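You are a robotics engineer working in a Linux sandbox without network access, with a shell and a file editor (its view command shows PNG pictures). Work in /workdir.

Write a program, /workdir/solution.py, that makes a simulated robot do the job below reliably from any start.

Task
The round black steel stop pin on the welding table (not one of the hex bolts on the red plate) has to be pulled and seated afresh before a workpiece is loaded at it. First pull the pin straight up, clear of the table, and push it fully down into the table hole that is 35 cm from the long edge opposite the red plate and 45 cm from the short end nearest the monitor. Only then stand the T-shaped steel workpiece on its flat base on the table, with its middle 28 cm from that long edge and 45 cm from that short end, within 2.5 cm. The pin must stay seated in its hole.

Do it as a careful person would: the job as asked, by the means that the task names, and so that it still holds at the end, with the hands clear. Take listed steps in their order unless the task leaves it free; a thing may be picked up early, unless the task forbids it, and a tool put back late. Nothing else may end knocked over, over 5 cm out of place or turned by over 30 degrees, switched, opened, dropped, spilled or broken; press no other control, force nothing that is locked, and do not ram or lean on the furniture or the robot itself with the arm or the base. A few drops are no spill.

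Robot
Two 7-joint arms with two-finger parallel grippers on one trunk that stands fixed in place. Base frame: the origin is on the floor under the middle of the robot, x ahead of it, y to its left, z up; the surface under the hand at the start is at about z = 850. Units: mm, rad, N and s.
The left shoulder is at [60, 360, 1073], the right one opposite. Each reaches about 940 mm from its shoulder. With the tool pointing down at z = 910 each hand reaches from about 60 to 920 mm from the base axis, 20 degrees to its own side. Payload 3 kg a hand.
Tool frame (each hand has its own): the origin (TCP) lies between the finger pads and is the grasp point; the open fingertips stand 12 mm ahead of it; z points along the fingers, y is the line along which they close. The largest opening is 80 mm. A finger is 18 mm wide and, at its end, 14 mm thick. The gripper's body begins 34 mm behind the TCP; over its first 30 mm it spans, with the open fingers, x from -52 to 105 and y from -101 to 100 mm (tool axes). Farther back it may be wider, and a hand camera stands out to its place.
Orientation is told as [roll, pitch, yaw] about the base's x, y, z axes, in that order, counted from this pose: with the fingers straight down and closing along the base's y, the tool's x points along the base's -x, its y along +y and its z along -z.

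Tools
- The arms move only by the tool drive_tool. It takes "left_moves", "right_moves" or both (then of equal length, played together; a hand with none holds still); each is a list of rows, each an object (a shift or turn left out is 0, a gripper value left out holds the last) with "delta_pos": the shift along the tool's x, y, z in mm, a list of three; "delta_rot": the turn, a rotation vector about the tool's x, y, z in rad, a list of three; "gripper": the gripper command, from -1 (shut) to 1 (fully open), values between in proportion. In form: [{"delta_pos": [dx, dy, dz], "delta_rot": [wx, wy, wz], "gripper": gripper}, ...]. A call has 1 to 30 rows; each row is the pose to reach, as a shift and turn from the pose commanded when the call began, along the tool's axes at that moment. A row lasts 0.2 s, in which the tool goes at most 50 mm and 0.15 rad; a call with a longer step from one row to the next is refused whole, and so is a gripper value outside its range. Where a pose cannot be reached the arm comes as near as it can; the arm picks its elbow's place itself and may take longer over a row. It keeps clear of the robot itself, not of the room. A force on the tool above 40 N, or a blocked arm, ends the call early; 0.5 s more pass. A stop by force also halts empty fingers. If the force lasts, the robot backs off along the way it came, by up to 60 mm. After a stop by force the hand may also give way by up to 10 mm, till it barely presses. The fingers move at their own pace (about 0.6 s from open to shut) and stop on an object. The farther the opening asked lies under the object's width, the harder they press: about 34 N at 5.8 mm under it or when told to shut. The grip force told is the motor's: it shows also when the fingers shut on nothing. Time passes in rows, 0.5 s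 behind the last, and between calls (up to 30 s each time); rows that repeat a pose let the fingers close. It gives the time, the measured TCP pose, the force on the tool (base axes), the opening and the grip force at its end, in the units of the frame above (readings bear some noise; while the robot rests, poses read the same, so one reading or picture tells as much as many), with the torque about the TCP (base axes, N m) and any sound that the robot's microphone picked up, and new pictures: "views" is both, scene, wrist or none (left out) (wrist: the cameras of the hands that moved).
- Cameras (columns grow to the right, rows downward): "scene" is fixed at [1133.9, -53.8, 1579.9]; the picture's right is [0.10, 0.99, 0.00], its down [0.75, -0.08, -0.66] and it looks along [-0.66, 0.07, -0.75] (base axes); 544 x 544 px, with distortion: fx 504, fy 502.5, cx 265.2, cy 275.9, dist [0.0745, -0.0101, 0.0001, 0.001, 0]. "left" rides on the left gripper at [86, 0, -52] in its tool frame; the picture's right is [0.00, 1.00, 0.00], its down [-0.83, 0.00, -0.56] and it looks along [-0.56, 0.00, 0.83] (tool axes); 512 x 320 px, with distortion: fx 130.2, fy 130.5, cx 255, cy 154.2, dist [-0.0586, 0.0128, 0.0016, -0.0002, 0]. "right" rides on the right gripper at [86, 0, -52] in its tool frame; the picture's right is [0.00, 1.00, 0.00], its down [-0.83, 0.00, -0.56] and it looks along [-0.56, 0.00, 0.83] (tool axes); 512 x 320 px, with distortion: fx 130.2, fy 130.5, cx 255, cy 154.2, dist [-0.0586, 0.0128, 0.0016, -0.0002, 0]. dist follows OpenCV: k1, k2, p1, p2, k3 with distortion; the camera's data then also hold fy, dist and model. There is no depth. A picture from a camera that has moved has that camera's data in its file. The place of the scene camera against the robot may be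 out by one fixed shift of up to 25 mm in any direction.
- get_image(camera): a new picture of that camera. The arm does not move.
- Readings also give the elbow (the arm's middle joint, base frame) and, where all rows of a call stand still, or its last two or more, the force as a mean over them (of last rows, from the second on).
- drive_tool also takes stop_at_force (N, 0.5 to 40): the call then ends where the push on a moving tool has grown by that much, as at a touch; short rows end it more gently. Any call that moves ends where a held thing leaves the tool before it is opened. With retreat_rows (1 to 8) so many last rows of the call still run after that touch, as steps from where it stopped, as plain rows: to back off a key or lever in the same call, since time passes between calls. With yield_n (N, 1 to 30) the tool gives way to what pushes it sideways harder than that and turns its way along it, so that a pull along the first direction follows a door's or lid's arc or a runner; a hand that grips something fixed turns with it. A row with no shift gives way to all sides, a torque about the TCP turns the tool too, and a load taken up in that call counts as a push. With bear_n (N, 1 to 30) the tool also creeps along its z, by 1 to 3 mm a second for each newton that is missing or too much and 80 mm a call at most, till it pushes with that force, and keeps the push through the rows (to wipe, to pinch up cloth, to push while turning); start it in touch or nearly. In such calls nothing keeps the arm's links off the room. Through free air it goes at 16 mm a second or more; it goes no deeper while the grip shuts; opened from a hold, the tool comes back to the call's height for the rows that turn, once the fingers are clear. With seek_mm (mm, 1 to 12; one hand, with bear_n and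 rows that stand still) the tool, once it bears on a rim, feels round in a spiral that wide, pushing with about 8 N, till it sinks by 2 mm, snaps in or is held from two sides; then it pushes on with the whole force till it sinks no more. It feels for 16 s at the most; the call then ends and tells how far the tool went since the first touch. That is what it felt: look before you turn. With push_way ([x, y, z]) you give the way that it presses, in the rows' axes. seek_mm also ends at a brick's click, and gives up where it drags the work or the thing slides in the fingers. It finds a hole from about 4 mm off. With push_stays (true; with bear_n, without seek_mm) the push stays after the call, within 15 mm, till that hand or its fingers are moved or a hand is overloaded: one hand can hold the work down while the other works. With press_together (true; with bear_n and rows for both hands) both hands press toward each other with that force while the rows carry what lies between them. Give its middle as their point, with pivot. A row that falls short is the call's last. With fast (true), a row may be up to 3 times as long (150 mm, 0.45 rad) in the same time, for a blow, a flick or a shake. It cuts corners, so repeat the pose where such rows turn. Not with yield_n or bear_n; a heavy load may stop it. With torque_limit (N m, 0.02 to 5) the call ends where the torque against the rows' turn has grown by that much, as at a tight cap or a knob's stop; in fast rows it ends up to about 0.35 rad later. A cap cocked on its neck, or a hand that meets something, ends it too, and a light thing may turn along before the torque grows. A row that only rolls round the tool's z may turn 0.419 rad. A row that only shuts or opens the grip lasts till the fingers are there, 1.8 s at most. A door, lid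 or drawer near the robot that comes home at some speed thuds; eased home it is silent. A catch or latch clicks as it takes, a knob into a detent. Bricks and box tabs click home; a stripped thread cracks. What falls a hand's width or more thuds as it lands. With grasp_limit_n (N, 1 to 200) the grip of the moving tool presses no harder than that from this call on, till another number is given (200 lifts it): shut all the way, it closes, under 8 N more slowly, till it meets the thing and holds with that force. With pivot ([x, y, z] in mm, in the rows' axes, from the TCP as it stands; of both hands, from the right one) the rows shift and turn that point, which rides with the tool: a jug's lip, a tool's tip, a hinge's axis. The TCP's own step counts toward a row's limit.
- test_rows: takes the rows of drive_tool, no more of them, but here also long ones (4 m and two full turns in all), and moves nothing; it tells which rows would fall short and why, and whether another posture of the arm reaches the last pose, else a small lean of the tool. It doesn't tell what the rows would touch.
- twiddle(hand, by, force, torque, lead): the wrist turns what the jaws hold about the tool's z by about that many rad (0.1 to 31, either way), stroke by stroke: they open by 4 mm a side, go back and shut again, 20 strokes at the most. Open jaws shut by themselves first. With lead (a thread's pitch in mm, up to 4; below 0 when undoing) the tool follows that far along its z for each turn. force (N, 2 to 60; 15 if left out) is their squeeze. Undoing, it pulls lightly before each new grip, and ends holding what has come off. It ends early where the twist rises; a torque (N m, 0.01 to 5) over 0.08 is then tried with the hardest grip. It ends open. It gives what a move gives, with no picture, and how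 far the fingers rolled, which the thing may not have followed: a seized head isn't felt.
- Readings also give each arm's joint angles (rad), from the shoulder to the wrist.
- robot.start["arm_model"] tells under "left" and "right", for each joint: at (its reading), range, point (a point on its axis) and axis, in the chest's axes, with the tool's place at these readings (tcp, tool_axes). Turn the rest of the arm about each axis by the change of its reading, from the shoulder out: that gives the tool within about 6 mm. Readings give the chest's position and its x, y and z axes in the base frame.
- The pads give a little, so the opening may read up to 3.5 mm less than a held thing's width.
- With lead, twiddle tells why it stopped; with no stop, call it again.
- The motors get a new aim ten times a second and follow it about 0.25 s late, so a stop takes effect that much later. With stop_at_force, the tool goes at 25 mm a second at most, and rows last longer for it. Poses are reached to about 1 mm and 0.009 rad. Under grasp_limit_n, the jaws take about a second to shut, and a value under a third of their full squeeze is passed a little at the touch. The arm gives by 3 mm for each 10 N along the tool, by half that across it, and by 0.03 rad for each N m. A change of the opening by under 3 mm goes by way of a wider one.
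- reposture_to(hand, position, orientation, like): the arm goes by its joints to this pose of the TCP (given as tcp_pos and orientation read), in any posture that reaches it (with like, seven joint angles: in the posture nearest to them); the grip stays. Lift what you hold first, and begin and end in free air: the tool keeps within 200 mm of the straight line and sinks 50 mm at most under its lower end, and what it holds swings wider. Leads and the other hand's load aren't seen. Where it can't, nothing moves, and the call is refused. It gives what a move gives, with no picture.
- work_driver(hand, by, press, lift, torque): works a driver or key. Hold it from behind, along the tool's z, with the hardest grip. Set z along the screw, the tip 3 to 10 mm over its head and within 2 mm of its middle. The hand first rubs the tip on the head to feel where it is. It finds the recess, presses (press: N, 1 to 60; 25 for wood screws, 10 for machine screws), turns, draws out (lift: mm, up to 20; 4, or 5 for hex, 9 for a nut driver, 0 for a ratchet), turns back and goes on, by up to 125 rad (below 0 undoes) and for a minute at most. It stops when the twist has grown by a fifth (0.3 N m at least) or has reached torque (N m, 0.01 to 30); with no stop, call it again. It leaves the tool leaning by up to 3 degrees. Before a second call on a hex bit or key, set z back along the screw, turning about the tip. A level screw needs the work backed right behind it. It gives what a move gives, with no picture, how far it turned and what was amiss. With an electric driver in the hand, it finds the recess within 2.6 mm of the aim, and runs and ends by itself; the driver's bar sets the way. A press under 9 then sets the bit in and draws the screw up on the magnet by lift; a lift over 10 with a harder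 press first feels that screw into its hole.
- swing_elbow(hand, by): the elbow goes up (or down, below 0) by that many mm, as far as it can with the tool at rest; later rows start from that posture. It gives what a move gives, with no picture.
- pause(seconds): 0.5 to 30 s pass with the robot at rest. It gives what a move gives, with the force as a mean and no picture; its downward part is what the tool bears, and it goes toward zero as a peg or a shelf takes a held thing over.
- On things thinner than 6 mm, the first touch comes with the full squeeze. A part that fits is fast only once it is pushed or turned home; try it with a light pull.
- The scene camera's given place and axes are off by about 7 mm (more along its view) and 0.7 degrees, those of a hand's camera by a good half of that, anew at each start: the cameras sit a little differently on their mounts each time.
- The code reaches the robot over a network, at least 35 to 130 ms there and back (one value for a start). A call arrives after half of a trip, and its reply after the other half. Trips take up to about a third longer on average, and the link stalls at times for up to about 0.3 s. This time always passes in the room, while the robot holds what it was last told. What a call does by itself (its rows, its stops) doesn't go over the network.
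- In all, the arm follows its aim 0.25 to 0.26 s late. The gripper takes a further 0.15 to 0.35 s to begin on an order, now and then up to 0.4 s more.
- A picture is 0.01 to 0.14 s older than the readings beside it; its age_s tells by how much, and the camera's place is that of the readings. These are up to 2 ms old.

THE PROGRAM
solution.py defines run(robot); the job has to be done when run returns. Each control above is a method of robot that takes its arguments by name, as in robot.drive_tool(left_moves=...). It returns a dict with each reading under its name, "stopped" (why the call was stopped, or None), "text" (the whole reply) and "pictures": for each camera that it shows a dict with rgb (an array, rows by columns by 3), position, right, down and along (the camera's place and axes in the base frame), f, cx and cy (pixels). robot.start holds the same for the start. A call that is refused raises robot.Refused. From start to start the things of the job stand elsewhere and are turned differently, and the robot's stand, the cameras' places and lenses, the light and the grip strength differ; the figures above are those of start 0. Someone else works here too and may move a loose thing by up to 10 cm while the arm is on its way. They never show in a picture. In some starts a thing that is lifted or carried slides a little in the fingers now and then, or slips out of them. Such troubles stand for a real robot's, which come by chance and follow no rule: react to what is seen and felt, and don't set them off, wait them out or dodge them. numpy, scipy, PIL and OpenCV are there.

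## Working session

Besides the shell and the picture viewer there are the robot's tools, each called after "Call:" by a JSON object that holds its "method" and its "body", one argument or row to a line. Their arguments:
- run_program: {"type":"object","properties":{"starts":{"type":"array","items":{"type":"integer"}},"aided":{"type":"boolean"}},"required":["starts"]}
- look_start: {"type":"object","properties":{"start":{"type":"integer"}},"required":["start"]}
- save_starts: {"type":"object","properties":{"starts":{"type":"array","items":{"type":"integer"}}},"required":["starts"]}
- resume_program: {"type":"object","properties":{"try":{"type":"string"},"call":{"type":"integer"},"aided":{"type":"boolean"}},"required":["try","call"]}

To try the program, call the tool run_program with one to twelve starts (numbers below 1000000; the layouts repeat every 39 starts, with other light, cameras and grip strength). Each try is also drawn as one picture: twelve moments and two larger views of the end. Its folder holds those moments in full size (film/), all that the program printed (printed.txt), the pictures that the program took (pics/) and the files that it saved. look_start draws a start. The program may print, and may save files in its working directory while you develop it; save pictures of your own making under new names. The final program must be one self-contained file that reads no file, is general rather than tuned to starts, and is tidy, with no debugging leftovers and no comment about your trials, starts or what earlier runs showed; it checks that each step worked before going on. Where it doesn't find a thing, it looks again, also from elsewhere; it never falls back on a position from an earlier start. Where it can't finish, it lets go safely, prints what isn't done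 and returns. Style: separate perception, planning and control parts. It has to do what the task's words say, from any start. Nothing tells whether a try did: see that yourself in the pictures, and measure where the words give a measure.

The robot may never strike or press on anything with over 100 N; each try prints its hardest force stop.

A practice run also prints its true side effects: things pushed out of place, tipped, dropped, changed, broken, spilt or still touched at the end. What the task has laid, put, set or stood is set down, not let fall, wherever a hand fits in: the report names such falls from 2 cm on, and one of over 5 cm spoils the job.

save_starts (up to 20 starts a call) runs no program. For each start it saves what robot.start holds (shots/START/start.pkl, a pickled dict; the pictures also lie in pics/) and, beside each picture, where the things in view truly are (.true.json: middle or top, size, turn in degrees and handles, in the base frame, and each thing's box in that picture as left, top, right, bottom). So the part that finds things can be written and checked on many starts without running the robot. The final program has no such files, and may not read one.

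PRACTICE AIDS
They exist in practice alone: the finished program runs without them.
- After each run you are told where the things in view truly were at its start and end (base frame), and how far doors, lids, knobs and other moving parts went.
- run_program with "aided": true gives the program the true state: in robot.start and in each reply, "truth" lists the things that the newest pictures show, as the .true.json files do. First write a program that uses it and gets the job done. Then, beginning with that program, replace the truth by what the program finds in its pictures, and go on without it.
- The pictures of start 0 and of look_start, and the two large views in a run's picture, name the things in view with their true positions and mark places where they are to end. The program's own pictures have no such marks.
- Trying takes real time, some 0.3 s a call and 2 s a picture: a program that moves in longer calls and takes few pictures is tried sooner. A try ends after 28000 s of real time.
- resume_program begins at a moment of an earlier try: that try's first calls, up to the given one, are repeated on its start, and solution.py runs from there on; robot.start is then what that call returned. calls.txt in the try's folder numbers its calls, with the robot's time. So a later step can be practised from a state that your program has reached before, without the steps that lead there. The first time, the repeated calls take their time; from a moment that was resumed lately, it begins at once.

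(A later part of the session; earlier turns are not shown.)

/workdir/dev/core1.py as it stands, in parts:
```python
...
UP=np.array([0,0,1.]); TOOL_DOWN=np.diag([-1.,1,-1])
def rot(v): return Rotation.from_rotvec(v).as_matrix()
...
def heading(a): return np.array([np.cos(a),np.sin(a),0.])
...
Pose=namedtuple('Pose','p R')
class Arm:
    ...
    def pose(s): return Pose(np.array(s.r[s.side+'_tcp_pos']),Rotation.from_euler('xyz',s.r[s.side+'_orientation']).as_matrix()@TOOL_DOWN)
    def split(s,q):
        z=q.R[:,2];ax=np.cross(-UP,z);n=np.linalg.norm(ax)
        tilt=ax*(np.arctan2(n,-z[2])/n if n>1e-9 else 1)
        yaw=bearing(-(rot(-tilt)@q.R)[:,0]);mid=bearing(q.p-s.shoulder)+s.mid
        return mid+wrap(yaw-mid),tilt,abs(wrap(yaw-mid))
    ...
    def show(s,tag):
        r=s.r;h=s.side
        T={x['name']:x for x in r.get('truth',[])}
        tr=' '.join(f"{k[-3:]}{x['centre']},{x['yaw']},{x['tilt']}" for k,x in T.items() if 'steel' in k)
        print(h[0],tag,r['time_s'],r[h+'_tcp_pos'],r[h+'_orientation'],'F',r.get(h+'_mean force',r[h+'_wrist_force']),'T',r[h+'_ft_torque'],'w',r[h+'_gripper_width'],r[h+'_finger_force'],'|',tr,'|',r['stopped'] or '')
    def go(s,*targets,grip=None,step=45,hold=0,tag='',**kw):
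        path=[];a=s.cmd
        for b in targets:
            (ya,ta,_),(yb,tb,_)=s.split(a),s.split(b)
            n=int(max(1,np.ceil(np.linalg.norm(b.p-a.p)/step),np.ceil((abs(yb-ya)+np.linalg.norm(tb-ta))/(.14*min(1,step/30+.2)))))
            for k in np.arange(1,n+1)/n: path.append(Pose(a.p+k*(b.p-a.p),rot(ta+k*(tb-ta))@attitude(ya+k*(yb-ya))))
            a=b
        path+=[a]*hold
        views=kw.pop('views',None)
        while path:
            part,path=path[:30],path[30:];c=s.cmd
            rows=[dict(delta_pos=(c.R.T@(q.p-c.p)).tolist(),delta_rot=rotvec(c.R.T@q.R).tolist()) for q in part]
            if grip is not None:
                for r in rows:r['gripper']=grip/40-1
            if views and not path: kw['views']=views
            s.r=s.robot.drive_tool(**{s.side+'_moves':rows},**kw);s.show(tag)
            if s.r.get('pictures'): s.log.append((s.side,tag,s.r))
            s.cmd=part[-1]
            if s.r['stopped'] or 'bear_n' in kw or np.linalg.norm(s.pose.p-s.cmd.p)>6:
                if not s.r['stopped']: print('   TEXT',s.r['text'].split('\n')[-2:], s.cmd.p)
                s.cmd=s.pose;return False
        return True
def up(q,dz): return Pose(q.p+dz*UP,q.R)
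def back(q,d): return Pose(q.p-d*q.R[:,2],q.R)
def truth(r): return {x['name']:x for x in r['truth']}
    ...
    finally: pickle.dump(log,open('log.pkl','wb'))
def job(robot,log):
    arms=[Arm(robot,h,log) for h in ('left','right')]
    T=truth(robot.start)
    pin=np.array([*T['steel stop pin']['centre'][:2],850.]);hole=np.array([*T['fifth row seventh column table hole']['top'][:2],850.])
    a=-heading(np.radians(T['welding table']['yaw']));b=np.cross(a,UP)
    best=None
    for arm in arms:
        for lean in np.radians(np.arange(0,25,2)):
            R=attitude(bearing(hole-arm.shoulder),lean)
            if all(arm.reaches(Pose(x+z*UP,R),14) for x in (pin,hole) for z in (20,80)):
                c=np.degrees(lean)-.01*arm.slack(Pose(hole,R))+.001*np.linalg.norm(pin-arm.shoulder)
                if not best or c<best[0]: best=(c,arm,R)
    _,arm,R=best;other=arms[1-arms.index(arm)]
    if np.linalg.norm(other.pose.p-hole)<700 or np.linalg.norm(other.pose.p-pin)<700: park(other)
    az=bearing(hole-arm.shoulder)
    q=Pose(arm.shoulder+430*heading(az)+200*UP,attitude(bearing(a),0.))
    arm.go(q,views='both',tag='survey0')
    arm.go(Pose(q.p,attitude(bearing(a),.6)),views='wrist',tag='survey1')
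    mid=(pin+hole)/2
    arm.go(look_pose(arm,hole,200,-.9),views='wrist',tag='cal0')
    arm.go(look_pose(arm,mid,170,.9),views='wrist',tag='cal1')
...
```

View /workdir/pics/s.png

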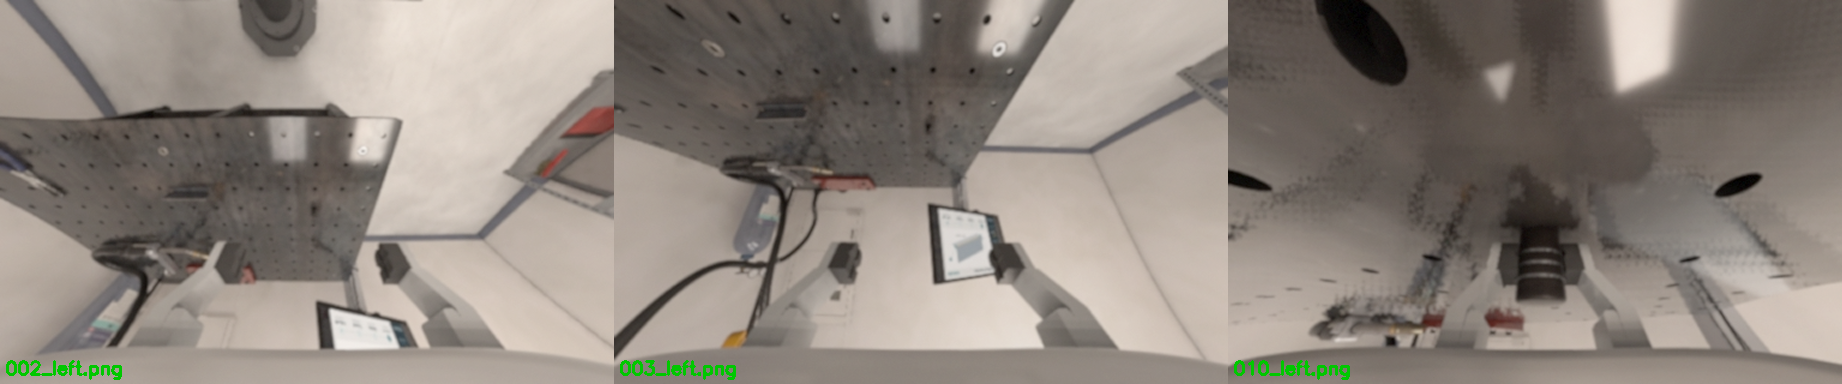

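```bash
cd /workdir; sed -n 8,14p runs/005_start18/calls.txt; python3 - <<'E'
s=open('dev/core1.py').read()
s=s.replace("        print(h[0],tag,","        say(h[0],tag,").replace("print('   TEXT',s.r['text'].split('\\n')[-2:], s.cmd.p)","say('   TEXT',extra(s.r), s.cmd.p)")
s=s.replace("def up(q,dz)","""LOG=open('dbg.txt','w')
def say(*a): print(*a,file=LOG,flush=True)
def extra(r): return [l for l in r['text'].split('\\n') if not l.startswith(('time_s','left_','right_','chest','left j','right j'))]
def up(q,dz)""")
open('dev/core1.py','w').write(s)
open('solution.py','w').write(s+'''
def job(robot,log):
    arm=Arm(robot,'left',log);R=arm.cmd.R
    hole=np.array([800,0,870.]);rng=np.random.default_rng(0)
    for k,(off,mm,bear) in enumerate([(1,3,10),(1,3,10),(1.5,3,6),(1.5,5,10),(2,3,10),(2,5,10),(3,5,10),(3,5,6),(4,8,10),(4,8,10),(6,10,10),(1,2,10)]):
        h=Pose(hole+off*heading(rng.uniform(0,7)),R)
        say('---',off,mm,bear,h.p)
        arm.go(up(h,32),step=10,tag='over')
        arm.go(up(h,-3),step=5,stop_at_force=5,tag='insert')
        if arm.pose.p[2]>h.p[2]+12:
            arm.go(hold=2,bear_n=bear,seek_mm=mm,push_way=(arm.cmd.R.T@-UP).tolist(),tag='seek');say(extra(arm.r))
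        arm.go(Pose(np.array([*arm.pose.p[:2],905]),R),step=8,tag='out',views='wrist')
''')
E
```

```text
8 18.3 s drive_tool
9 20.4 s drive_tool
10 23.2 s drive_tool
11 24.9 s drive_tool
12 42.1 s drive_tool
13 44.3 s drive_tool
14 45.2 s drive_tool
```

Call:
{"method": "resume_program", "body": {
  "try": "runs/005_start18",
  "call": 10,
  "aided": true
}}

```text
start 18: the program ran to its end; ended at 254 s after 48 calls; force stops 0; side effects: stop pin is still touched; picture: runs/006_start18/film.png
truly, at the start (base frame, mm): steel stop pin middle [800.0, 200.0, 855.0], turned 180.0 degrees; fifth row seventh column table hole top [800.0, 0.0, 824.0], turned 180.0 degrees; tacked steel tee middle [713.0, -273.0, 875.0], turned 180.0 degrees; welding table middle [950.0, -300.0, 425.0], turned 180.0 degrees
truly, at the end (base frame, mm): steel stop pin middle [800.0, 0.0, 888.0], turned -173.0 degrees; fifth row seventh column table hole top [800.0, 0.0, 824.0], turned 180.0 degrees; tacked steel tee middle [713.0, -273.0, 875.0], turned 180.0 degrees; welding table middle [950.0, -300.0, 425.0], turned 180.0 degrees
```

```bash
cd /workdir; d=$(ls -d runs/* | tail -1); echo $d; grep -v -E "TEXT| over | out " $d/dbg.txt | sed -E 's/tee\[.*//' | cut -c1-230
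```

```text
runs/006_start18
--- 1 3 10 [799.74905423  -0.96800115 870.        ]
l insert 25.1 [799.1, -0.6, 895.5] [0.0, -0.171, -0.454] F [0.0, 0.3, -1.1] T [0.04, 0.01, -0.02] w 24.7 21.5 | pin[799.0, 0.0, 881.0],-180.0,0 
l seek 40.0 [798.9, 1.3, 886.4] [-0.016, -0.18, -0.45] F [-0.06, -0.22, 6.06] T [-0.02, -0.03, 0.03] w 24.7 22.0 | pin[799.0, 1.0, 873.0],-174.0,3 
['the left tool went since the first touch: [-0.3, 1.9, -8.9]', 'stopped in row 2 (left hand): it sank and bears again, or is held from two sides; the commanded pose is now the measured one']
--- 1 3 10 [799.68760738   0.94995308 870.        ]
l insert 43.2 [800.8, 1.1, 894.9] [-0.004, -0.176, -0.452] F [0.0, -0.3, -0.7] T [0.03, 0.0, 0.01] w 24.7 21.9 | pin[801.0, 1.0, 881.0],-174.0,2 
l seek 52.2 [796.6, 2.0, 889.1] [-0.012, -0.174, -0.449] F [-0.55, -0.98, 5.81] T [-0.05, 0.0, 0.05] w 24.5 21.6 | pin[798.0, 1.0, 876.0],-172.0,6 
['the left tool went since the first touch: [-3.3, 0.6, -5.6]', 'stopped in row 2 (left hand): it sank and bears again, or is held from two sides; the commanded pose is now the measured one']
--- 1.5 3 6 [8.01438725e+02 4.24347681e-01 8.70000000e+02]
l insert 55.3 [801.9, 0.8, 894.2] [-0.004, -0.173, -0.45] F [-0.5, -0.2, -0.7] T [-0.03, 0.0, 0.0] w 24.5 21.8 | pin[803.0, 0.0, 881.0],-172.0,6 
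l seek 72.4 [799.7, -1.9, 894.4] [-0.002, -0.18, -0.461] F [-0.43, 0.04, 4.2] T [-0.06, -0.01, 0.02] w 24.5 21.3 | pin[801.0, -2.0, 881.0],-173.0,6 
['the left tool went since the first touch: [-1.9, -2.0, 0.2]']
--- 1.5 5 10 [8.01489972e+02 1.73153294e-01 8.70000000e+02]
l insert 75.4 [801.4, 1.7, 894.5] [0.005, -0.167, -0.445] F [0.4, 0.1, 0.3] T [0.02, -0.02, 0.0] w 24.5 22.5 | pin[803.0, 1.0, 881.0],-172.0,5 
l seek 92.5 [803.4, 1.9, 894.1] [-0.009, -0.17, -0.44] F [-1.13, -1.25, 6.21] T [-0.26, 0.17, 0.01] w 24.5 22.3 | pin[804.0, 1.0, 881.0],-171.0,5 
['the left tool went since the first touch: [2.1, 0.2, -0.4]']
--- 2 3 10 [801.66155455  -1.11320998 870.        ]
l insert 95.7 [802.4, -0.1, 894.1] [-0.004, -0.174, -0.452] F [0.0, 0.9, -1.0] T [0.0, 0.01, 0.02] w 24.5 22.0 | pin[803.0, -1.0, 881.0],-172.0,5 
l seek 112.8 [799.9, -2.1, 894.0] [-0.004, -0.18, -0.447] F [-0.64, -0.07, 6.19] T [-0.13, 0.0, 0.01] w 24.5 21.8 | pin[801.0, -3.0, 881.0],-172.0,5 
['the left tool went since the first touch: [-2.6, -1.9, 0.1]']
--- 2 5 10 [8.01988753e+02 2.11809520e-01 8.70000000e+02]
l insert 115.8 [801.8, 0.3, 893.9] [-0.001, -0.176, -0.457] F [1.3, 0.6, -0.2] T [-0.01, -0.01, 0.04] w 24.5 21.6 | pin[803.0, 0.0, 881.0],-172.0,5 
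l seek 133.0 [806.6, -2.6, 893.8] [0.004, -0.174, -0.47] F [-1.22, -1.3, 6.13] T [0.2, 0.03, -0.03] w 24.5 21.5 | pin[808.0, -3.0, 881.0],-173.0,5 
['the left tool went since the first touch: [4.8, -2.8, 0.0]']
--- 3 5 10 [798.6522155   -2.68020091 870.        ]
l insert 135.8 [797.2, -4.2, 894.0] [-0.007, -0.175, -0.459] F [-0.3, 0.2, -1.0] T [-0.01, 0.02, 0.01] w 24.5 22.4 | pin[798.0, -5.0, 881.0],-172.0,5 
l seek 152.9 [801.3, -2.1, 893.3] [-0.005, -0.176, -0.459] F [-0.35, 0.73, 6.27] T [0.05, 0.13, -0.02] w 24.5 22.2 | pin[803.0, -3.0, 881.0],-172.0,9 
['the left tool went since the first touch: [4.1, 2.1, -0.2]']
--- 3 5 6 [801.15189585  -2.77004259 870.        ]
l insert 155.7 [800.8, -4.4, 893.7] [-0.005, -0.176, -0.45] F [0.6, -0.1, -0.9] T [-0.05, -0.02, -0.01] w 24.5 21.6 | pin[802.0, -5.0, 882.0],-172.0,8 
l seek 172.8 [799.9, -10.2, 894.1] [0.002, -0.173, -0.45] F [-0.15, 0.46, 4.19] T [0.02, -0.05, -0.04] w 24.5 22.2 | pin[802.0, -11.0, 882.0],-172.0,8 
['the left tool went since the first touch: [-1.0, -5.7, 0.2]']
--- 4 8 10 [796.84932959  -2.46440175 870.        ]
l insert 175.7 [796.8, -3.8, 893.5] [0.0, -0.171, -0.452] F [-0.1, 0.3, -0.5] T [0.0, -0.01, 0.01] w 24.5 21.8 | pin[798.0, -4.0, 882.0],-172.0,8 
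l seek 192.8 [802.0, -2.5, 893.3] [-0.002, -0.176, -0.452] F [-0.22, 0.75, 6.19] T [0.07, 0.04, 0.0] w 24.5 22.3 | pin[804.0, -3.0, 881.0],-172.0,12 
['the left tool went since the first touch: [5.3, 1.3, -0.3]']
--- 4 8 10 [803.86316208   1.03729394 870.        ]
l insert 195.6 [803.2, 0.6, 893.3] [-0.004, -0.171, -0.452] F [-0.2, -0.3, -2.3] T [0.03, 0.0, -0.01] w 24.5 22.0 | pin[805.0, -1.0, 882.0],-172.0,12 
l seek 212.8 [806.2, -4.6, 893.2] [0.003, -0.178, -0.452] F [-0.77, 0.33, 6.22] T [0.1, -0.09, 0.0] w 24.5 21.8 | pin[808.0, -5.0, 882.0],-172.0,9 
['the left tool went since the first touch: [2.9, -4.7, 0.0]']
--- 6 10 10 [805.04423661  -3.24895014 870.        ]
l insert 215.7 [804.3, -3.7, 893.3] [-0.005, -0.166, -0.452] F [0.7, -0.3, 0.8] T [0.0, -0.02, 0.01] w 24.5 22.1 | pin[806.0, -5.0, 882.0],-172.0,8 
l seek 232.8 [810.2, -4.3, 893.2] [-0.003, -0.164, -0.452] F [-0.39, 0.27, 6.15] T [0.1, 0.0, 0.03] w 24.5 21.7 | pin[811.0, -5.0, 882.0],-172.0,6 
['the left tool went since the first touch: [5.8, -0.5, 0.1]']
--- 1 2 10 [8.00999816e+02 1.91683272e-02 8.70000000e+02]
l insert 236.0 [801.2, -0.0, 892.7] [-0.003, -0.174, -0.452] F [0.7, 0.2, -1.1] T [-0.01, -0.01, 0.03] w 24.5 21.8 | pin[802.0, -1.0, 881.0],-172.0,7 
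l seek 253.1 [799.8, 0.0, 892.8] [-0.005, -0.176, -0.442] F [-0.34, 0.45, 6.16] T [-0.07, -0.03, 0.0] w 24.5 21.8 | pin[801.0, -1.0, 881.0],-171.0,7 
['the left tool went since the first touch: [-1.3, -0.1, 0.0]']
```

```bash
cd /workdir; python3 - <<'E'
s=open('dev/core1.py').read()
open('solution.py','w').write(s+'''
def job(robot,log):
    arm=Arm(robot,'left',log);R=arm.cmd.R
    hole=np.array([800,0,850.]);rng=np.random.default_rng(0)
    e=R[:,1]*[1,1,0];e/=np.linalg.norm(e);f=np.cross(UP,e)
    for k in range(6):
        arm.go(up(arm.cmd,(-2,2)[k%2]),tag='noise')
    for k in range(3):
        arm.go(Pose(arm.cmd.p+.3*e,R),tag='noise')
    grip=-46*UP
    def at(tip,al):
        Q=rot(f*al);return Pose(tip-Q@grip,Q@R)
    for k,(de,df) in enumerate([(0,0),(0,1),(0,-1),(1,2),(-1,-2),(0,3),(0,-3),(2,0),(-2,0),(0,4),(0,0)]):
        h=hole+de*e+df*f;al=np.radians(10)
        say('---',de,df)
        arm.go(at(h-4*e+5*UP,al),step=10,tag='over')
        arm.go(at(h-4*e-4*UP,al),step=1.5,stop_at_force=3,tag='touch')
        z=(arm.pose.p+arm.pose.R@R.T@grip-h)[2];say('tip z',z)
        arm.go(at(h-3*e+(z-1)*UP,al),at(h+.5*e+(z-2.5)*UP,al),step=1,hold=2,tag='slide')
        say('tip',arm.pose.p+arm.pose.R@R.T@grip-hole)
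        arm.go(at(h+(z-4)*UP,al*.5),at(h+(z-7)*UP,0),step=2,hold=2,tag='right')
        say('tip',arm.pose.p+arm.pose.R@R.T@grip-hole)
        arm.go(at(h-29*UP,0),step=3,stop_at_force=8,tag='push')
        arm.go(grip=None,hold=3,tag='rest')
        if arm.pose.p[2]<890:
            arm.go(Pose(hole+(arm.pose.p[2]-850)*UP,R),hold=2,tag='centre')
            arm.go(Pose(hole+18*UP,R),step=3,stop_at_force=8,tag='push2')
            arm.go(grip=34,hold=1,tag='open');arm.go(Pose(hole+20*UP,R),tag='re');arm.go(grip=0,hold=2,tag='re')
        arm.go(Pose(np.array([*arm.cmd.p[:2],905]),R),step=8,tag='out')
''')
E
```

```text
(no output)
```

Call:
{"method": "resume_program", "body": {
  "try": "runs/005_start18",
  "call": 10,
  "aided": true
}}

```text
start 18: the program ran to its end; ended at 157 s after 91 calls; force stops 0; side effects: stop pin is still touched; picture: runs/007_start18/film.png
truly, at the start (base frame, mm): steel stop pin middle [800.0, 200.0, 855.0], turned 180.0 degrees; fifth row seventh column table hole top [800.0, 0.0, 824.0], turned 180.0 degrees; tacked steel tee middle [713.0, -273.0, 875.0], turned 180.0 degrees; welding table middle [950.0, -300.0, 425.0], turned 180.0 degrees
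truly, at the end (base frame, mm): steel stop pin middle [796.0, 2.0, 896.0], turned -171.0 degrees; fifth row seventh column table hole top [800.0, 0.0, 824.0], turned 180.0 degrees; tacked steel tee middle [713.0, -273.0, 875.0], turned 180.0 degrees; welding table middle [950.0, -300.0, 425.0], turned 180.0 degrees
```

```bash
cd /workdir; d=$(ls -d runs/* | tail -1); echo $d; grep -v -E "TEXT| over | out | re | open | push | touch |centre" $d/dbg.txt | sed -E 's/tee\[.*//; s/ T \[[^]]*\]//; s/w [0-9.]+ [0-9.]+//' | cut -c1-150
```

```text
runs/007_start18
l noise 24.0 [800.1, -0.5, 906.1] [0.0, -0.173, -0.454] F [1.0, -0.2, -2.3]  | pin[800.0, 0.0, 892.0],-180.0,0 
l noise 24.7 [800.2, -0.3, 907.6] [0.0, -0.173, -0.454] F [0.0, 0.3, -1.1]  | pin[800.0, 0.0, 893.0],-180.0,0 
l noise 25.5 [800.1, 1.0, 904.9] [0.0, -0.171, -0.454] F [0.1, 0.5, -1.7]  | pin[799.0, 1.0, 891.0],-180.0,0 
l noise 26.2 [799.8, 0.8, 907.9] [0.0, -0.173, -0.454] F [-0.2, -0.6, -1.4]  | pin[799.0, 1.0, 894.0],-180.0,0 
l noise 27.0 [800.0, 0.8, 904.7] [0.0, -0.173, -0.454] F [-0.5, 0.4, -1.4]  | pin[800.0, 1.0, 890.0],-180.0,0 
l noise 27.7 [799.8, 0.7, 907.3] [0.0, -0.173, -0.454] F [-0.4, 0.0, -2.5]  | pin[800.0, 1.0, 893.0],-180.0,0 
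l noise 28.4 [799.9, 0.7, 907.2] [0.0, -0.173, -0.454] F [0.3, -0.5, -2.5]  | pin[800.0, 1.0, 893.0],-180.0,0 
l noise 29.2 [799.9, 0.7, 907.6] [0.0, -0.173, -0.454] F [-0.1, -0.1, -1.0]  | pin[800.0, 1.0, 893.0],-180.0,0 
l noise 29.9 [800.4, 1.6, 908.1] [0.0, -0.173, -0.454] F [-0.7, 0.2, -1.6]  | pin[800.0, 2.0, 894.0],-180.0,0 
--- 0 0
tip z -0.09488250999129377
l slide 35.1 [804.1, 6.6, 893.3] [-0.183, -0.166, -0.424] F [-0.86, -1.2, 2.11]  | pin[802.0, 4.0, 879.0],180.0,10 
tip [ 0.30002181 -0.73203662 -1.95263975]
l right 37.2 [800.2, -0.4, 888.2] [0.002, -0.171, -0.449] F [3.21, -2.48, -0.03]  | pin[800.0, 0.0, 874.0],-179.0,0 
tip [ 0.15644289 -0.27841549 -7.7998187 ]
l rest 40.5 [800.4, -0.3, 869.2] [0.0, -0.168, -0.448] F [-0.3, -0.39, 3.45]  | pin[800.0, 0.0, 855.0],-180.0,0 
l push2 42.4 [800.3, -0.3, 869.2] [0.002, -0.17, -0.448] F [2.4, -1.5, 3.6]  | pin[800.0, 0.0, 855.0],-179.0,0 
--- 0 1
tip z -0.5174002546773409
l slide 53.0 [801.8, 6.3, 894.8] [-0.18, -0.173, -0.43] F [0.5, -1.13, 4.42]  | pin[801.0, 4.0, 881.0],180.0,10 
tip [-1.6963845  -1.02138563 -0.47883179]
l right 55.1 [799.1, -0.1, 895.3] [0.0, -0.176, -0.457] F [0.75, 1.73, 10.44]  | pin[799.0, 0.0, 881.0],-180.0,1 
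tip [-0.7761617  -0.16089351 -0.699793  ]
l rest 57.8 [798.0, -0.6, 894.3] [-0.002, -0.173, -0.455] F [0.19, 0.12, -1.75]  | pin[797.0, 0.0, 881.0],-179.0,3 
--- 0 -1
tip z -1.6092768450441781
l slide 63.8 [802.9, 5.7, 893.3] [-0.182, -0.167, -0.426] F [-0.97, -2.88, 1.18]  | pin[801.0, 4.0, 881.0],180.0,11 
tip [-0.85376745 -1.60310856 -1.9611736 ]
l right 65.9 [799.9, -0.7, 893.6] [-0.007, -0.18, -0.452] F [-1.18, -2.4, 7.02]  | pin[799.0, -1.0, 881.0],-179.0,3 
tip [ 0.05094407 -1.12588763 -2.39778077]
l rest 68.5 [800.0, 0.7, 893.9] [0.002, -0.171, -0.454] F [0.15, -0.07, 0.57]  | pin[799.0, 1.0, 881.0],-178.0,4 
--- 1 2
tip z -1.4337884991224428
l slide 74.8 [800.4, 5.8, 893.7] [-0.192, -0.167, -0.422] F [-1.92, -5.73, 1.27]  | pin[798.0, 4.0, 881.0],-180.0,12 
tip [-3.51966046 -1.91850204 -1.47810297]
l right 76.9 [797.7, -1.1, 893.5] [-0.017, -0.173, -0.454] F [-1.43, -4.76, 5.44]  | pin[796.0, -1.0, 881.0],-179.0,5 
tip [-2.63883418 -1.79176518 -2.49355012]
l rest 79.3 [798.9, 1.2, 893.9] [0.003, -0.171, -0.45] F [0.19, 0.01, 0.57]  | pin[797.0, 2.0, 881.0],-177.0,6 
--- -1 -2
tip z -2.345569181469955
l slide 85.5 [804.2, 4.8, 892.7] [-0.18, -0.164, -0.421] F [-0.87, -4.11, 5.45]  | pin[802.0, 3.0, 880.0],-178.0,12 
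tip [ 0.39773231 -2.38602222 -2.57586382]
l right 87.6 [801.2, -2.0, 892.8] [0.0, -0.174, -0.447] F [-0.65, -1.63, 10.87]  | pin[800.0, -1.0, 881.0],-177.0,6 
tip [ 1.2414804  -2.01988406 -3.199977  ]
l rest 90.2 [802.1, -2.2, 892.2] [-0.002, -0.179, -0.448] F [-0.08, -0.42, 0.3]  | pin[800.0, -2.0, 880.0],-175.0,8 
--- 0 3
tip z -2.116295106794837
l slide 96.7 [800.3, 8.0, 893.4] [-0.176, -0.176, -0.422] F [-1.34, -1.29, 5.56]  | pin[798.0, 7.0, 882.0],-177.0,13 
tip [-2.93558998  0.75567907 -1.9106033 ]
l right 98.9 [797.2, 1.6, 892.8] [0.0, -0.181, -0.459] F [0.19, -0.42, 7.78]  | pin[795.0, 2.0, 881.0],-176.0,8 
tip [-2.47009299  1.43695866 -3.19852801]
l rest 101.3 [797.6, 1.2, 893.0] [0.001, -0.175, -0.459] F [0.19, 0.21, 0.46]  | pin[796.0, 2.0, 881.0],-175.0,10 
--- 0 -3
tip z -2.8096012375483497
l slide 107.3 [806.1, 6.3, 893.1] [-0.181, -0.164, -0.42] F [-1.24, -0.92, 3.57]  | pin[803.0, 6.0, 882.0],-176.0,15 
tip [ 2.28553073 -0.92998228 -2.16783826]
l right 109.5 [803.2, -0.4, 892.4] [0.0, -0.171, -0.449] F [0.26, -0.31, 6.93]  | pin[801.0, 0.0, 881.0],-174.0,11 
tip [ 3.11711895 -0.36006606 -3.599908  ]
l rest 112.0 [801.6, -0.3, 892.5] [0.002, -0.169, -0.45] F [0.23, -0.73, 0.9]  | pin[799.0, 1.0, 881.0],-174.0,12 
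--- 2 0
tip z -2.6790060967695126
l slide 118.5 [804.0, 9.0, 892.8] [-0.183, -0.167, -0.419] F [-0.91, -1.88, 3.57]  | pin[801.0, 9.0, 882.0],-176.0,16 
tip [ 0.27806765  1.63064422 -2.45306415]
l right 120.7 [801.5, 3.0, 892.5] [0.001, -0.176, -0.449] F [0.59, 1.2, 8.1]  | pin[799.0, 4.0, 882.0],-174.0,12 
tip [ 1.64398683  2.98092282 -3.49977069]
l rest 123.1 [800.0, 2.1, 892.3] [0.0, -0.172, -0.451] F [0.36, 0.38, 0.45]  | pin[797.0, 3.0, 882.0],-173.0,13 
--- -2 0
tip z -3.6917830033991095
l slide 129.1 [801.7, 2.8, 891.4] [-0.187, -0.164, -0.428] F [-1.25, -4.49, 3.47]  | pin[798.0, 3.0, 881.0],-176.0,17 
tip [-2.29051475 -4.63904471 -3.81876166]
l right 131.3 [798.9, -2.6, 891.9] [-0.003, -0.177, -0.455] F [0.64, 0.08, 8.57]  | pin[796.0, -1.0, 881.0],-173.0,13 
tip [-0.9944931  -2.80295453 -4.09943128]
l rest 133.8 [797.8, -2.6, 891.7] [-0.003, -0.171, -0.456] F [0.66, 0.48, 0.79]  | pin[795.0, -1.0, 882.0],-172.0,15 
--- 0 4
tip z -3.2938712778681065
l slide 140.3 [800.6, 9.2, 891.7] [-0.18, -0.169, -0.426] F [-1.32, -0.87, 3.11]  | pin[797.0, 9.0, 882.0],-175.0,18 
tip [-3.03199802  1.9395294  -3.57796547]
l right 142.5 [797.9, 2.6, 891.7] [0.003, -0.175, -0.449] F [0.45, 0.85, 8.06]  | pin[795.0, 4.0, 882.0],-172.0,15 
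tip [-1.95814422  2.68254717 -4.2997072 ]
l rest 145.0 [796.7, 2.9, 891.6] [0.0, -0.169, -0.449] F [0.21, -0.13, -0.32]  | pin[793.0, 4.0, 882.0],-171.0,17 
--- 0 0
tip z -3.8948925171898736
l slide 151.0 [802.8, 7.7, 891.2] [-0.18, -0.178, -0.426] F [-0.84, -1.3, 3.85]  | pin[799.0, 8.0, 882.0],-174.0,19 
tip [-0.46091009  0.27113396 -4.07889591]
l right 153.2 [800.2, 0.8, 891.1] [0.002, -0.182, -0.455] F [0.1, 1.2, 8.55]  | pin[797.0, 3.0, 882.0],-171.0,16 
tip [ 0.6116873   0.69947864 -4.89804788]
l rest 155.7 [800.9, 0.0, 890.6] [-0.002, -0.176, -0.456] F [-0.05, 0.17, -2.03]  | pin[797.0, 2.0, 882.0],-171.0,19 
```

```bash
cd /workdir; cat > dev/exp_ins.py <<'E'
RES=open('res.txt','w')
def res(*a): print(*a,file=RES,flush=True); say(*a)
def pin_of(arm):
    t=truth(arm.r)['steel stop pin'];return np.array(t['centre'],float),t['tilt']
def mean_force(arm): return np.array(arm.r.get(arm.side+'_mean force',arm.r[arm.side+'_wrist_force']))
def job(robot,log):
    arm=Arm(robot,SIDE,log);R=arm.cmd.R
    hole=np.array(HOLE)
    e=R[:,1]*[1,1,0];e/=np.linalg.norm(e);f=np.cross(UP,e)
    grip=-46*UP
    def at(tip,al,ax=f):
        Q=rot(ax*al);return Pose(tip-Q@grip,Q@R)
    def tip(): return arm.pose.p+arm.pose.R@R.T@grip
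    def down(): return (arm.cmd.R.T@-UP).tolist()
    def finish():
        for k in range(8):
            arm.go(hold=3,tag='feel');F=mean_force(arm)*[1,1,0]
            if tip()[2]<850-24.5 and pin_of(arm)[0][2]<856: return k
            if pin_of(arm)[0][2]>879.5: return -1
            q=Pose(arm.cmd.p+.25*F,R)
            arm.go(q,Pose(np.array([*q.p[:2],867]),R),step=2,stop_at_force=6,tag='push')
        return -2
    def tilt(h,al,D,press,over,**kw):
        al=np.radians(al)
        arm.go(at(h-D*e+6*UP,al),step=10,tag='over')
        arm.go(at(h-D*e-4*UP,al),step=1,stop_at_force=3,tag='touch')
        z=tip()[2]-850
        arm.go(at(h-D*e+(z-press)*UP,al),at(h+over*e+(z-press-2)*UP,al),step=.7,hold=2,tag='slide',**kw)
        t=tip()-hole;F=mean_force(arm)
        x=h+((tip()-h)@f)*f
        arm.go(at(x+(z-press-3)*UP+over*.5*e,al*.5),at(x+(z-8)*UP,0),step=2,hold=2,tag='right')
        return 'z %.1f slide e %.1f f %.1f z %.1f F %.1f %.1f %.1f'%(z,t@e,t@f,t[2],F@e,F@f,F[2])
    def seek(h,bear,mm,al=0):
        arm.go(at(h+6*UP,np.radians(al)),step=10,tag='over')
        arm.go(at(h-8*UP,np.radians(al)),step=1,stop_at_force=3,tag='touch')
        if tip()[2]<846: return 'direct'
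        t0=arm.r['time_s']
        arm.go(hold=2,bear_n=bear,seek_mm=mm,push_way=down(),tag='seek')
        return '%.0fs %s'%(arm.r['time_s']-t0,' '.join(extra(arm.r))[40:110])
    for (fn,args,kw),(de,df) in TRIALS:
        say('---',fn,args,de,df)
        msg=locals()[fn](hole+de*e+df*f,*args,**kw)
        p,t=pin_of(arm)
        k=finish()
        res(fn,args,kw,(de,df),'OK' if k>=0 else 'FAIL',k,'|',msg,'| z',p[2],'tilt',t)
        if k<0:
            arm.go(up(arm.cmd,905-arm.cmd.p[2]),step=8,tag='out')
            arm.go(at(hole+30*e+8*UP,0),tag='aside');arm.go(at(hole+30*e-8*UP,0),step=1,stop_at_force=4,tag='stand')
        arm.go(grip=40,hold=3,tag='open');p,t=pin_of(arm)
        if t>3: res('toppled');return
        arm.go(Pose(p+15*UP,R),hold=1,tag='re');arm.go(grip=0,hold=2,tag='re')
        grip=p-31*UP-arm.pose.p;grip-=(grip@e)*e
        arm.go(Pose(np.array([*arm.cmd.p[:2],905]),R),step=8,tag='out')
E
cat dev/core1.py dev/exp_ins.py > solution.py; cat >> solution.py <<'E'
SIDE='left';HOLE=[800,0,850.]
OFF=[(0,1),(1,-1),(-1,2),(0,-2.5),(1.5,0)]
TRIALS=[(m,o) for m in [('tilt',(20,4,1.5,2.5),{}),('tilt',(14,4,2,3),{}),('seek',(3,4),{}),('seek',(5,4),{}),('seek',(4,4,4),{})] for o in OFF]
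E
```

```text
(no output)
```

Call:
{"method": "resume_program", "body": {
  "try": "runs/005_start18",
  "call": 10,
  "aided": true
}}

```text
start 18: the program ran to its end; ended at 294 s after 154 calls; force stops 1, the hardest at 40 N; side effects: stop pin was not pressed home; picture: runs/008_start18/film.png
truly, at the start (base frame, mm): steel stop pin middle [800.0, 200.0, 855.0], turned 180.0 degrees; fifth row seventh column table hole top [800.0, 0.0, 824.0], turned 180.0 degrees; tacked steel tee middle [713.0, -273.0, 875.0], turned 180.0 degrees; welding table middle [950.0, -300.0, 425.0], turned 180.0 degrees
truly, at the end (base frame, mm): steel stop pin middle [833.0, 28.0, 863.0], turned 138.0 degrees; fifth row seventh column table hole top [800.0, 0.0, 824.0], turned 180.0 degrees; tacked steel tee middle [713.0, -273.0, 875.0], turned 180.0 degrees; welding table middle [950.0, -300.0, 425.0], turned 180.0 degrees
```

```bash
cd /workdir; d=$(ls -d runs/* | tail -1); cat $d/res.txt
```

```text
tilt (20, 4, 1.5, 2.5) {} (0, 1) FAIL -1 | z 0.2 slide e -1.2 f 1.2 z -0.1 F -4.5 -3.7 3.1 | z 881.0 tilt 1
tilt (20, 4, 1.5, 2.5) {} (1, -1) OK 2 | z 0.2 slide e -1.2 f -0.6 z -0.7 F -4.4 -0.5 3.8 | z 872.0 tilt 1
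tilt (20, 4, 1.5, 2.5) {} (-1, 2) FAIL -1 | z 0.5 slide e -0.9 f 0.8 z -0.4 F -1.1 -3.2 4.7 | z 881.0 tilt 1
tilt (20, 4, 1.5, 2.5) {} (0, -2.5) OK 6 | z 0.5 slide e -0.8 f -1.9 z -1.6 F -5.0 2.2 0.4 | z 875.0 tilt 2
tilt (20, 4, 1.5, 2.5) {} (1.5, 0) OK 1 | z -1.7 slide e -1.1 f -0.4 z -1.7 F -7.3 -0.9 2.2 | z 872.0 tilt 0
tilt (14, 4, 2, 3) {} (0, 1) OK 1 | z -0.2 slide e -0.6 f 0.8 z -0.3 F -3.9 -3.3 4.3 | z 873.0 tilt 1
tilt (14, 4, 2, 3) {} (1, -1) OK 1 | z -0.9 slide e -0.5 f -0.3 z -1.6 F -5.7 3.1 3.2 | z 871.0 tilt 1
tilt (14, 4, 2, 3) {} (-1, 2) FAIL -1 | z 1.1 slide e -1.1 f 1.7 z 0.8 F -2.9 -3.2 4.4 | z 881.0 tilt 0
tilt (14, 4, 2, 3) {} (0, -2.5) FAIL -2 | z -0.5 slide e -0.5 f -2.5 z -1.5 F -3.8 3.6 3.5 | z 874.0 tilt 3
tilt (14, 4, 2, 3) {} (1.5, 0) FAIL -2 | z 8.4 slide e 0.6 f 0.2 z 7.8 F -2.0 4.0 5.4 | z 873.0 tilt 1
toppled
```

```bash
cd /workdir; python3 - <<'E'
s=open('dev/exp_ins.py').read()
a=s.index('    def finish():');b=s.index('    for (fn,args,kw)')
s=s[:a]+'''    st={}
    def comply(want,al,cap=1.5,gain=.3):
        d=np.clip(gain*(mean_force(arm)-st['bias']-want),-cap,cap)
        st['t']=st['t']+d
        arm.go(at(st['t'],np.radians(al)),hold=2,tag='c%d'%al)
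        return mean_force(arm)-st['bias']
    def finish():
        if pin_of(arm)[0][2]>879.5: return -1
        for k in range(4):
            if pin_of(arm)[0][2]<856: return k
            arm.go(hold=10,bear_n=10,yield_n=2,push_way=down(),tag='push');say(extra(arm.r))
        return -2
    def loop(h,al,D,fz,fe):
        arm.go(at(h-D*e+6*UP,np.radians(al)),step=10,hold=3,tag='over');st['bias']=mean_force(arm)
        arm.go(at(h-D*e-4*UP,np.radians(al)),step=1,stop_at_force=3,tag='touch')
        st['t']=tip();z0=st['t'][2];msg=''
        for k in range(14):
            F=comply(fz*UP-fe*e,al)
            if k>=2 and abs(F@f)<1 and F@e<-.7*fe and F[2]>.6*fz: break
        t=tip()-hole;msg+='n %d e %.1f f %.1f z %.1f F %.1f %.1f %.1f'%(k,t@e,t@f,t[2],F@e,F@f,F[2])
        for a2 in (al*.75,al*.5,al*.33,al*.16,0,0):
            F=comply(fz*UP-fe*e*a2/al,a2,2.5);msg+=' %.1f'%(tip()[2]-850)
        return msg
    def soft(h,al,D,bear,y):
        arm.go(at(h-D*e+6*UP,np.radians(al)),step=10,hold=3,tag='over');st['bias']=mean_force(arm)
        arm.go(at(h-D*e-4*UP,np.radians(al)),step=1,stop_at_force=3,tag='touch')
        way=-UP+.8*e;way/=np.linalg.norm(way)
        arm.go(hold=15,bear_n=bear,yield_n=y,push_way=(arm.cmd.R.T@way).tolist(),tag='soft');say(extra(arm.r))
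        F=mean_force(arm)-st['bias'];t=tip()-hole;msg='e %.1f f %.1f z %.1f F %.1f %.1f %.1f'%(t@e,t@f,t[2],F@e,F@f,F[2])
        st['t']=tip()-UP
        for a2 in (al*.75,al*.5,al*.33,al*.16,0,0):
            F=comply(5*UP-4*e*a2/al,a2,2.5);msg+=' %.1f'%(tip()[2]-850)
        return msg
    def seek(h,bear,mm,al=0):
        arm.go(at(h+6*UP,np.radians(al)),step=10,tag='over')
        arm.go(at(h-8*UP,np.radians(al)),step=1,stop_at_force=3,tag='touch')
        if tip()[2]<846: return 'direct'
        t0=arm.r['time_s']
        arm.go(hold=2,bear_n=bear,seek_mm=mm,push_way=down(),tag='seek')
        return '%.0fs %s'%(arm.r['time_s']-t0,' '.join(extra(arm.r))[40:110])
'''+s[b:]
s=s.replace("        if k<0:\n","        if k==-2:\n            arm.go(grip=40,hold=3,tag='open');arm.go(Pose(hole+(pin_of(arm)[0][2]-835)*UP,R),hold=1)\n        if k==-1:\n")
open('dev/exp_ins.py','w').write(s)
E
cat dev/core1.py dev/exp_ins.py > solution.py; cat >> solution.py <<'E'
SIDE='left';HOLE=[800,0,850.]
OFF=[(0,1),(1,-1),(-1,2),(0,-2.5),(1.5,0),(0,4),(0,-4)]
TRIALS=[(m,o) for m in [('loop',(15,4,5,4),{}),('loop',(10,3,5,3),{}),('soft',(15,4,7,1),{})] for o in OFF]+[(('seek',(4,4),{}),o) for o in OFF[:5]]
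E
```

```text
(no output)
```

Call:
{"method": "resume_program", "body": {
  "try": "runs/005_start18",
  "call": 10,
  "aided": true
}}

```text
start 18: the program ran to its end; ended at 687 s after 441 calls; force stops 2, the hardest at 40 N; side effects: stop pin is still touched; picture: runs/009_start18/film.png
truly, at the start (base frame, mm): steel stop pin middle [800.0, 200.0, 855.0], turned 180.0 degrees; fifth row seventh column table hole top [800.0, 0.0, 824.0], turned 180.0 degrees; tacked steel tee middle [713.0, -273.0, 875.0], turned 180.0 degrees; welding table middle [950.0, -300.0, 425.0], turned 180.0 degrees
truly, at the end (base frame, mm): steel stop pin middle [800.0, 0.0, 890.0], turned -169.0 degrees; fifth row seventh column table hole top [800.0, 0.0, 824.0], turned 180.0 degrees; tacked steel tee middle [713.0, -273.0, 875.0], turned 180.0 degrees; welding table middle [950.0, -300.0, 425.0], turned 180.0 degrees
```

```bash
cd /workdir; d=$(ls -d runs/* | tail -1); cat $d/res.txt
```

```text
loop (15, 4, 5, 4) {} (0, 1) OK 1 | n 7 e -0.9 f -0.6 z -2.1 F -4.8 -0.8 4.3 -2.3 -2.2 -2.7 -3.5 -4.5 -6.7 | z 875.0 tilt 0
loop (15, 4, 5, 4) {} (1, -1) OK 1 | n 4 e -0.8 f 0.1 z -1.8 F -3.9 -0.2 3.6 -1.5 -1.7 -2.0 -3.5 -5.9 -7.4 | z 874.0 tilt 0
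loop (15, 4, 5, 4) {} (-1, 2) OK 1 | n 5 e -0.9 f 0.1 z -1.7 F -3.0 -0.6 4.3 -1.7 -1.7 -2.2 -3.9 -4.8 -7.2 | z 874.0 tilt 0
loop (15, 4, 5, 4) {} (0, -2.5) FAIL -1 | n 8 e 0.9 f -1.5 z 1.6 F -4.4 0.8 5.7 1.3 0.7 0.5 0.3 -0.1 -0.2 | z 881.0 tilt 0
loop (15, 4, 5, 4) {} (1.5, 0) OK 1 | n 3 e -0.7 f -0.2 z -1.7 F -3.1 -0.3 4.4 -1.5 -1.6 -2.2 -3.6 -4.6 -6.0 | z 875.0 tilt 0
loop (15, 4, 5, 4) {} (0, 4) FAIL -1 | n 3 e -1.8 f 3.7 z 1.3 F -3.7 -0.5 4.5 1.1 0.7 0.4 0.4 0.1 0.1 | z 881.0 tilt 0
loop (15, 4, 5, 4) {} (0, -4) FAIL -1 | n 9 e 1.6 f -2.7 z 2.1 F -3.8 0.1 5.5 1.6 0.9 0.5 0.2 -0.0 -0.0 | z 881.0 tilt 0
loop (10, 3, 5, 3) {} (0, 1) OK 1 | n 6 e -0.6 f -0.1 z -1.3 F -2.2 -0.2 3.9 -1.7 -2.5 -3.4 -4.7 -6.0 -7.5 | z 874.0 tilt 1
loop (10, 3, 5, 3) {} (1, -1) FAIL -1 | n 5 e -0.1 f -0.2 z 1.1 F -2.4 0.5 4.5 0.9 0.5 0.4 0.4 0.0 0.0 | z 881.0 tilt 0
loop (10, 3, 5, 3) {} (-1, 2) OK 1 | n 8 e 0.0 f 0.5 z 2.7 F -2.1 -0.1 3.8 2.3 1.2 -1.3 -2.7 -4.2 -5.8 | z 870.0 tilt 0
loop (10, 3, 5, 3) {} (0, -2.5) FAIL -1 | n 6 e -0.1 f -2.6 z 1.1 F -2.1 0.4 5.6 0.9 0.7 0.6 0.2 -0.2 0.0 | z 881.0 tilt 0
loop (10, 3, 5, 3) {} (1.5, 0) OK 1 | n 2 e -0.9 f -0.1 z -2.0 F -2.5 0.8 3.1 -2.6 -3.8 -5.9 -6.3 -8.7 -10.2 | z 871.0 tilt 0
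loop (10, 3, 5, 3) {} (0, 4) FAIL -1 | n 2 e -1.5 f 3.3 z 0.8 F -2.4 -0.5 5.3 0.5 0.2 0.1 0.1 0.1 0.1 | z 881.0 tilt 0
loop (10, 3, 5, 3) {} (0, -4) FAIL -1 | n 8 e -2.3 f -0.4 z 8.6 F -4.0 0.6 10.5 8.3 8.2 8.6 8.7 8.9 8.9 | z 881.0 tilt 2
soft (15, 4, 7, 1) {} (0, 1) OK 1 | e -1.0 f 0.1 z -2.0 F -2.7 -0.4 4.7 -1.8 -2.4 -3.8 -4.7 -6.7 -7.8 | z 873.0 tilt 0
soft (15, 4, 7, 1) {} (1, -1) OK 1 | e -0.9 f 0.2 z -1.7 F -3.2 0.8 4.6 -1.6 -2.7 -4.0 -6.8 -7.6 -9.1 | z 872.0 tilt 0
soft (15, 4, 7, 1) {} (-1, 2) OK 1 | e -0.9 f 0.2 z -1.8 F -2.6 -0.5 4.8 -1.9 -2.6 -3.5 -5.8 -6.0 -7.8 | z 873.0 tilt 0
soft (15, 4, 7, 1) {} (0, -2.5) OK 1 | e -0.3 f 0.1 z -1.7 F -2.8 1.8 5.2 -1.6 -2.2 -3.4 -5.3 -6.1 -6.1 | z 874.0 tilt 0
soft (15, 4, 7, 1) {} (1.5, 0) OK 1 | e -0.9 f 0.3 z -2.0 F -3.2 0.3 5.4 -2.1 -2.9 -4.3 -7.3 -7.5 -8.7 | z 872.0 tilt 0
soft (15, 4, 7, 1) {} (0, 4) FAIL -1 | e -2.0 f 3.4 z 1.4 F -2.7 -0.6 5.6 0.8 0.4 0.7 0.3 0.2 0.2 | z 881.0 tilt 0
soft (15, 4, 7, 1) {} (0, -4) FAIL -1 | e 5.1 f -3.4 z 1.9 F -1.4 0.4 5.6 1.2 0.9 0.6 0.1 -0.2 -0.2 | z 881.0 tilt 0
seek (4, 4) {} (0, 1) FAIL -2 | 5s : [-1.9, 0.0, -6.4] stops so far: 1, the hardest at 40 N stopped in ro | z 875.0 tilt 4
seek (4, 4) {} (1, -1) FAIL -2 | 6s : [-2.5, 0.6, -8.6] stops so far: 1, the hardest at 40 N stopped in ro | z 873.0 tilt 3
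seek (4, 4) {} (-1, 2) OK 0 | 7s : [2.1, -0.3, -25.8] stops so far: 1, the hardest at 40 N stopped in r | z 855.0 tilt 1
seek (4, 4) {} (0, -2.5) OK 0 | 11s : [-2.9, 1.3, -20.6] stops so far: 1, the hardest at 40 N stopped in r | z 855.0 tilt 1
seek (4, 4) {} (1.5, 0) FAIL -2 | 6s : [-2.5, 0.2, -6.6] stops so far: 1, the hardest at 40 N stopped in ro | z 874.0 tilt 4
```

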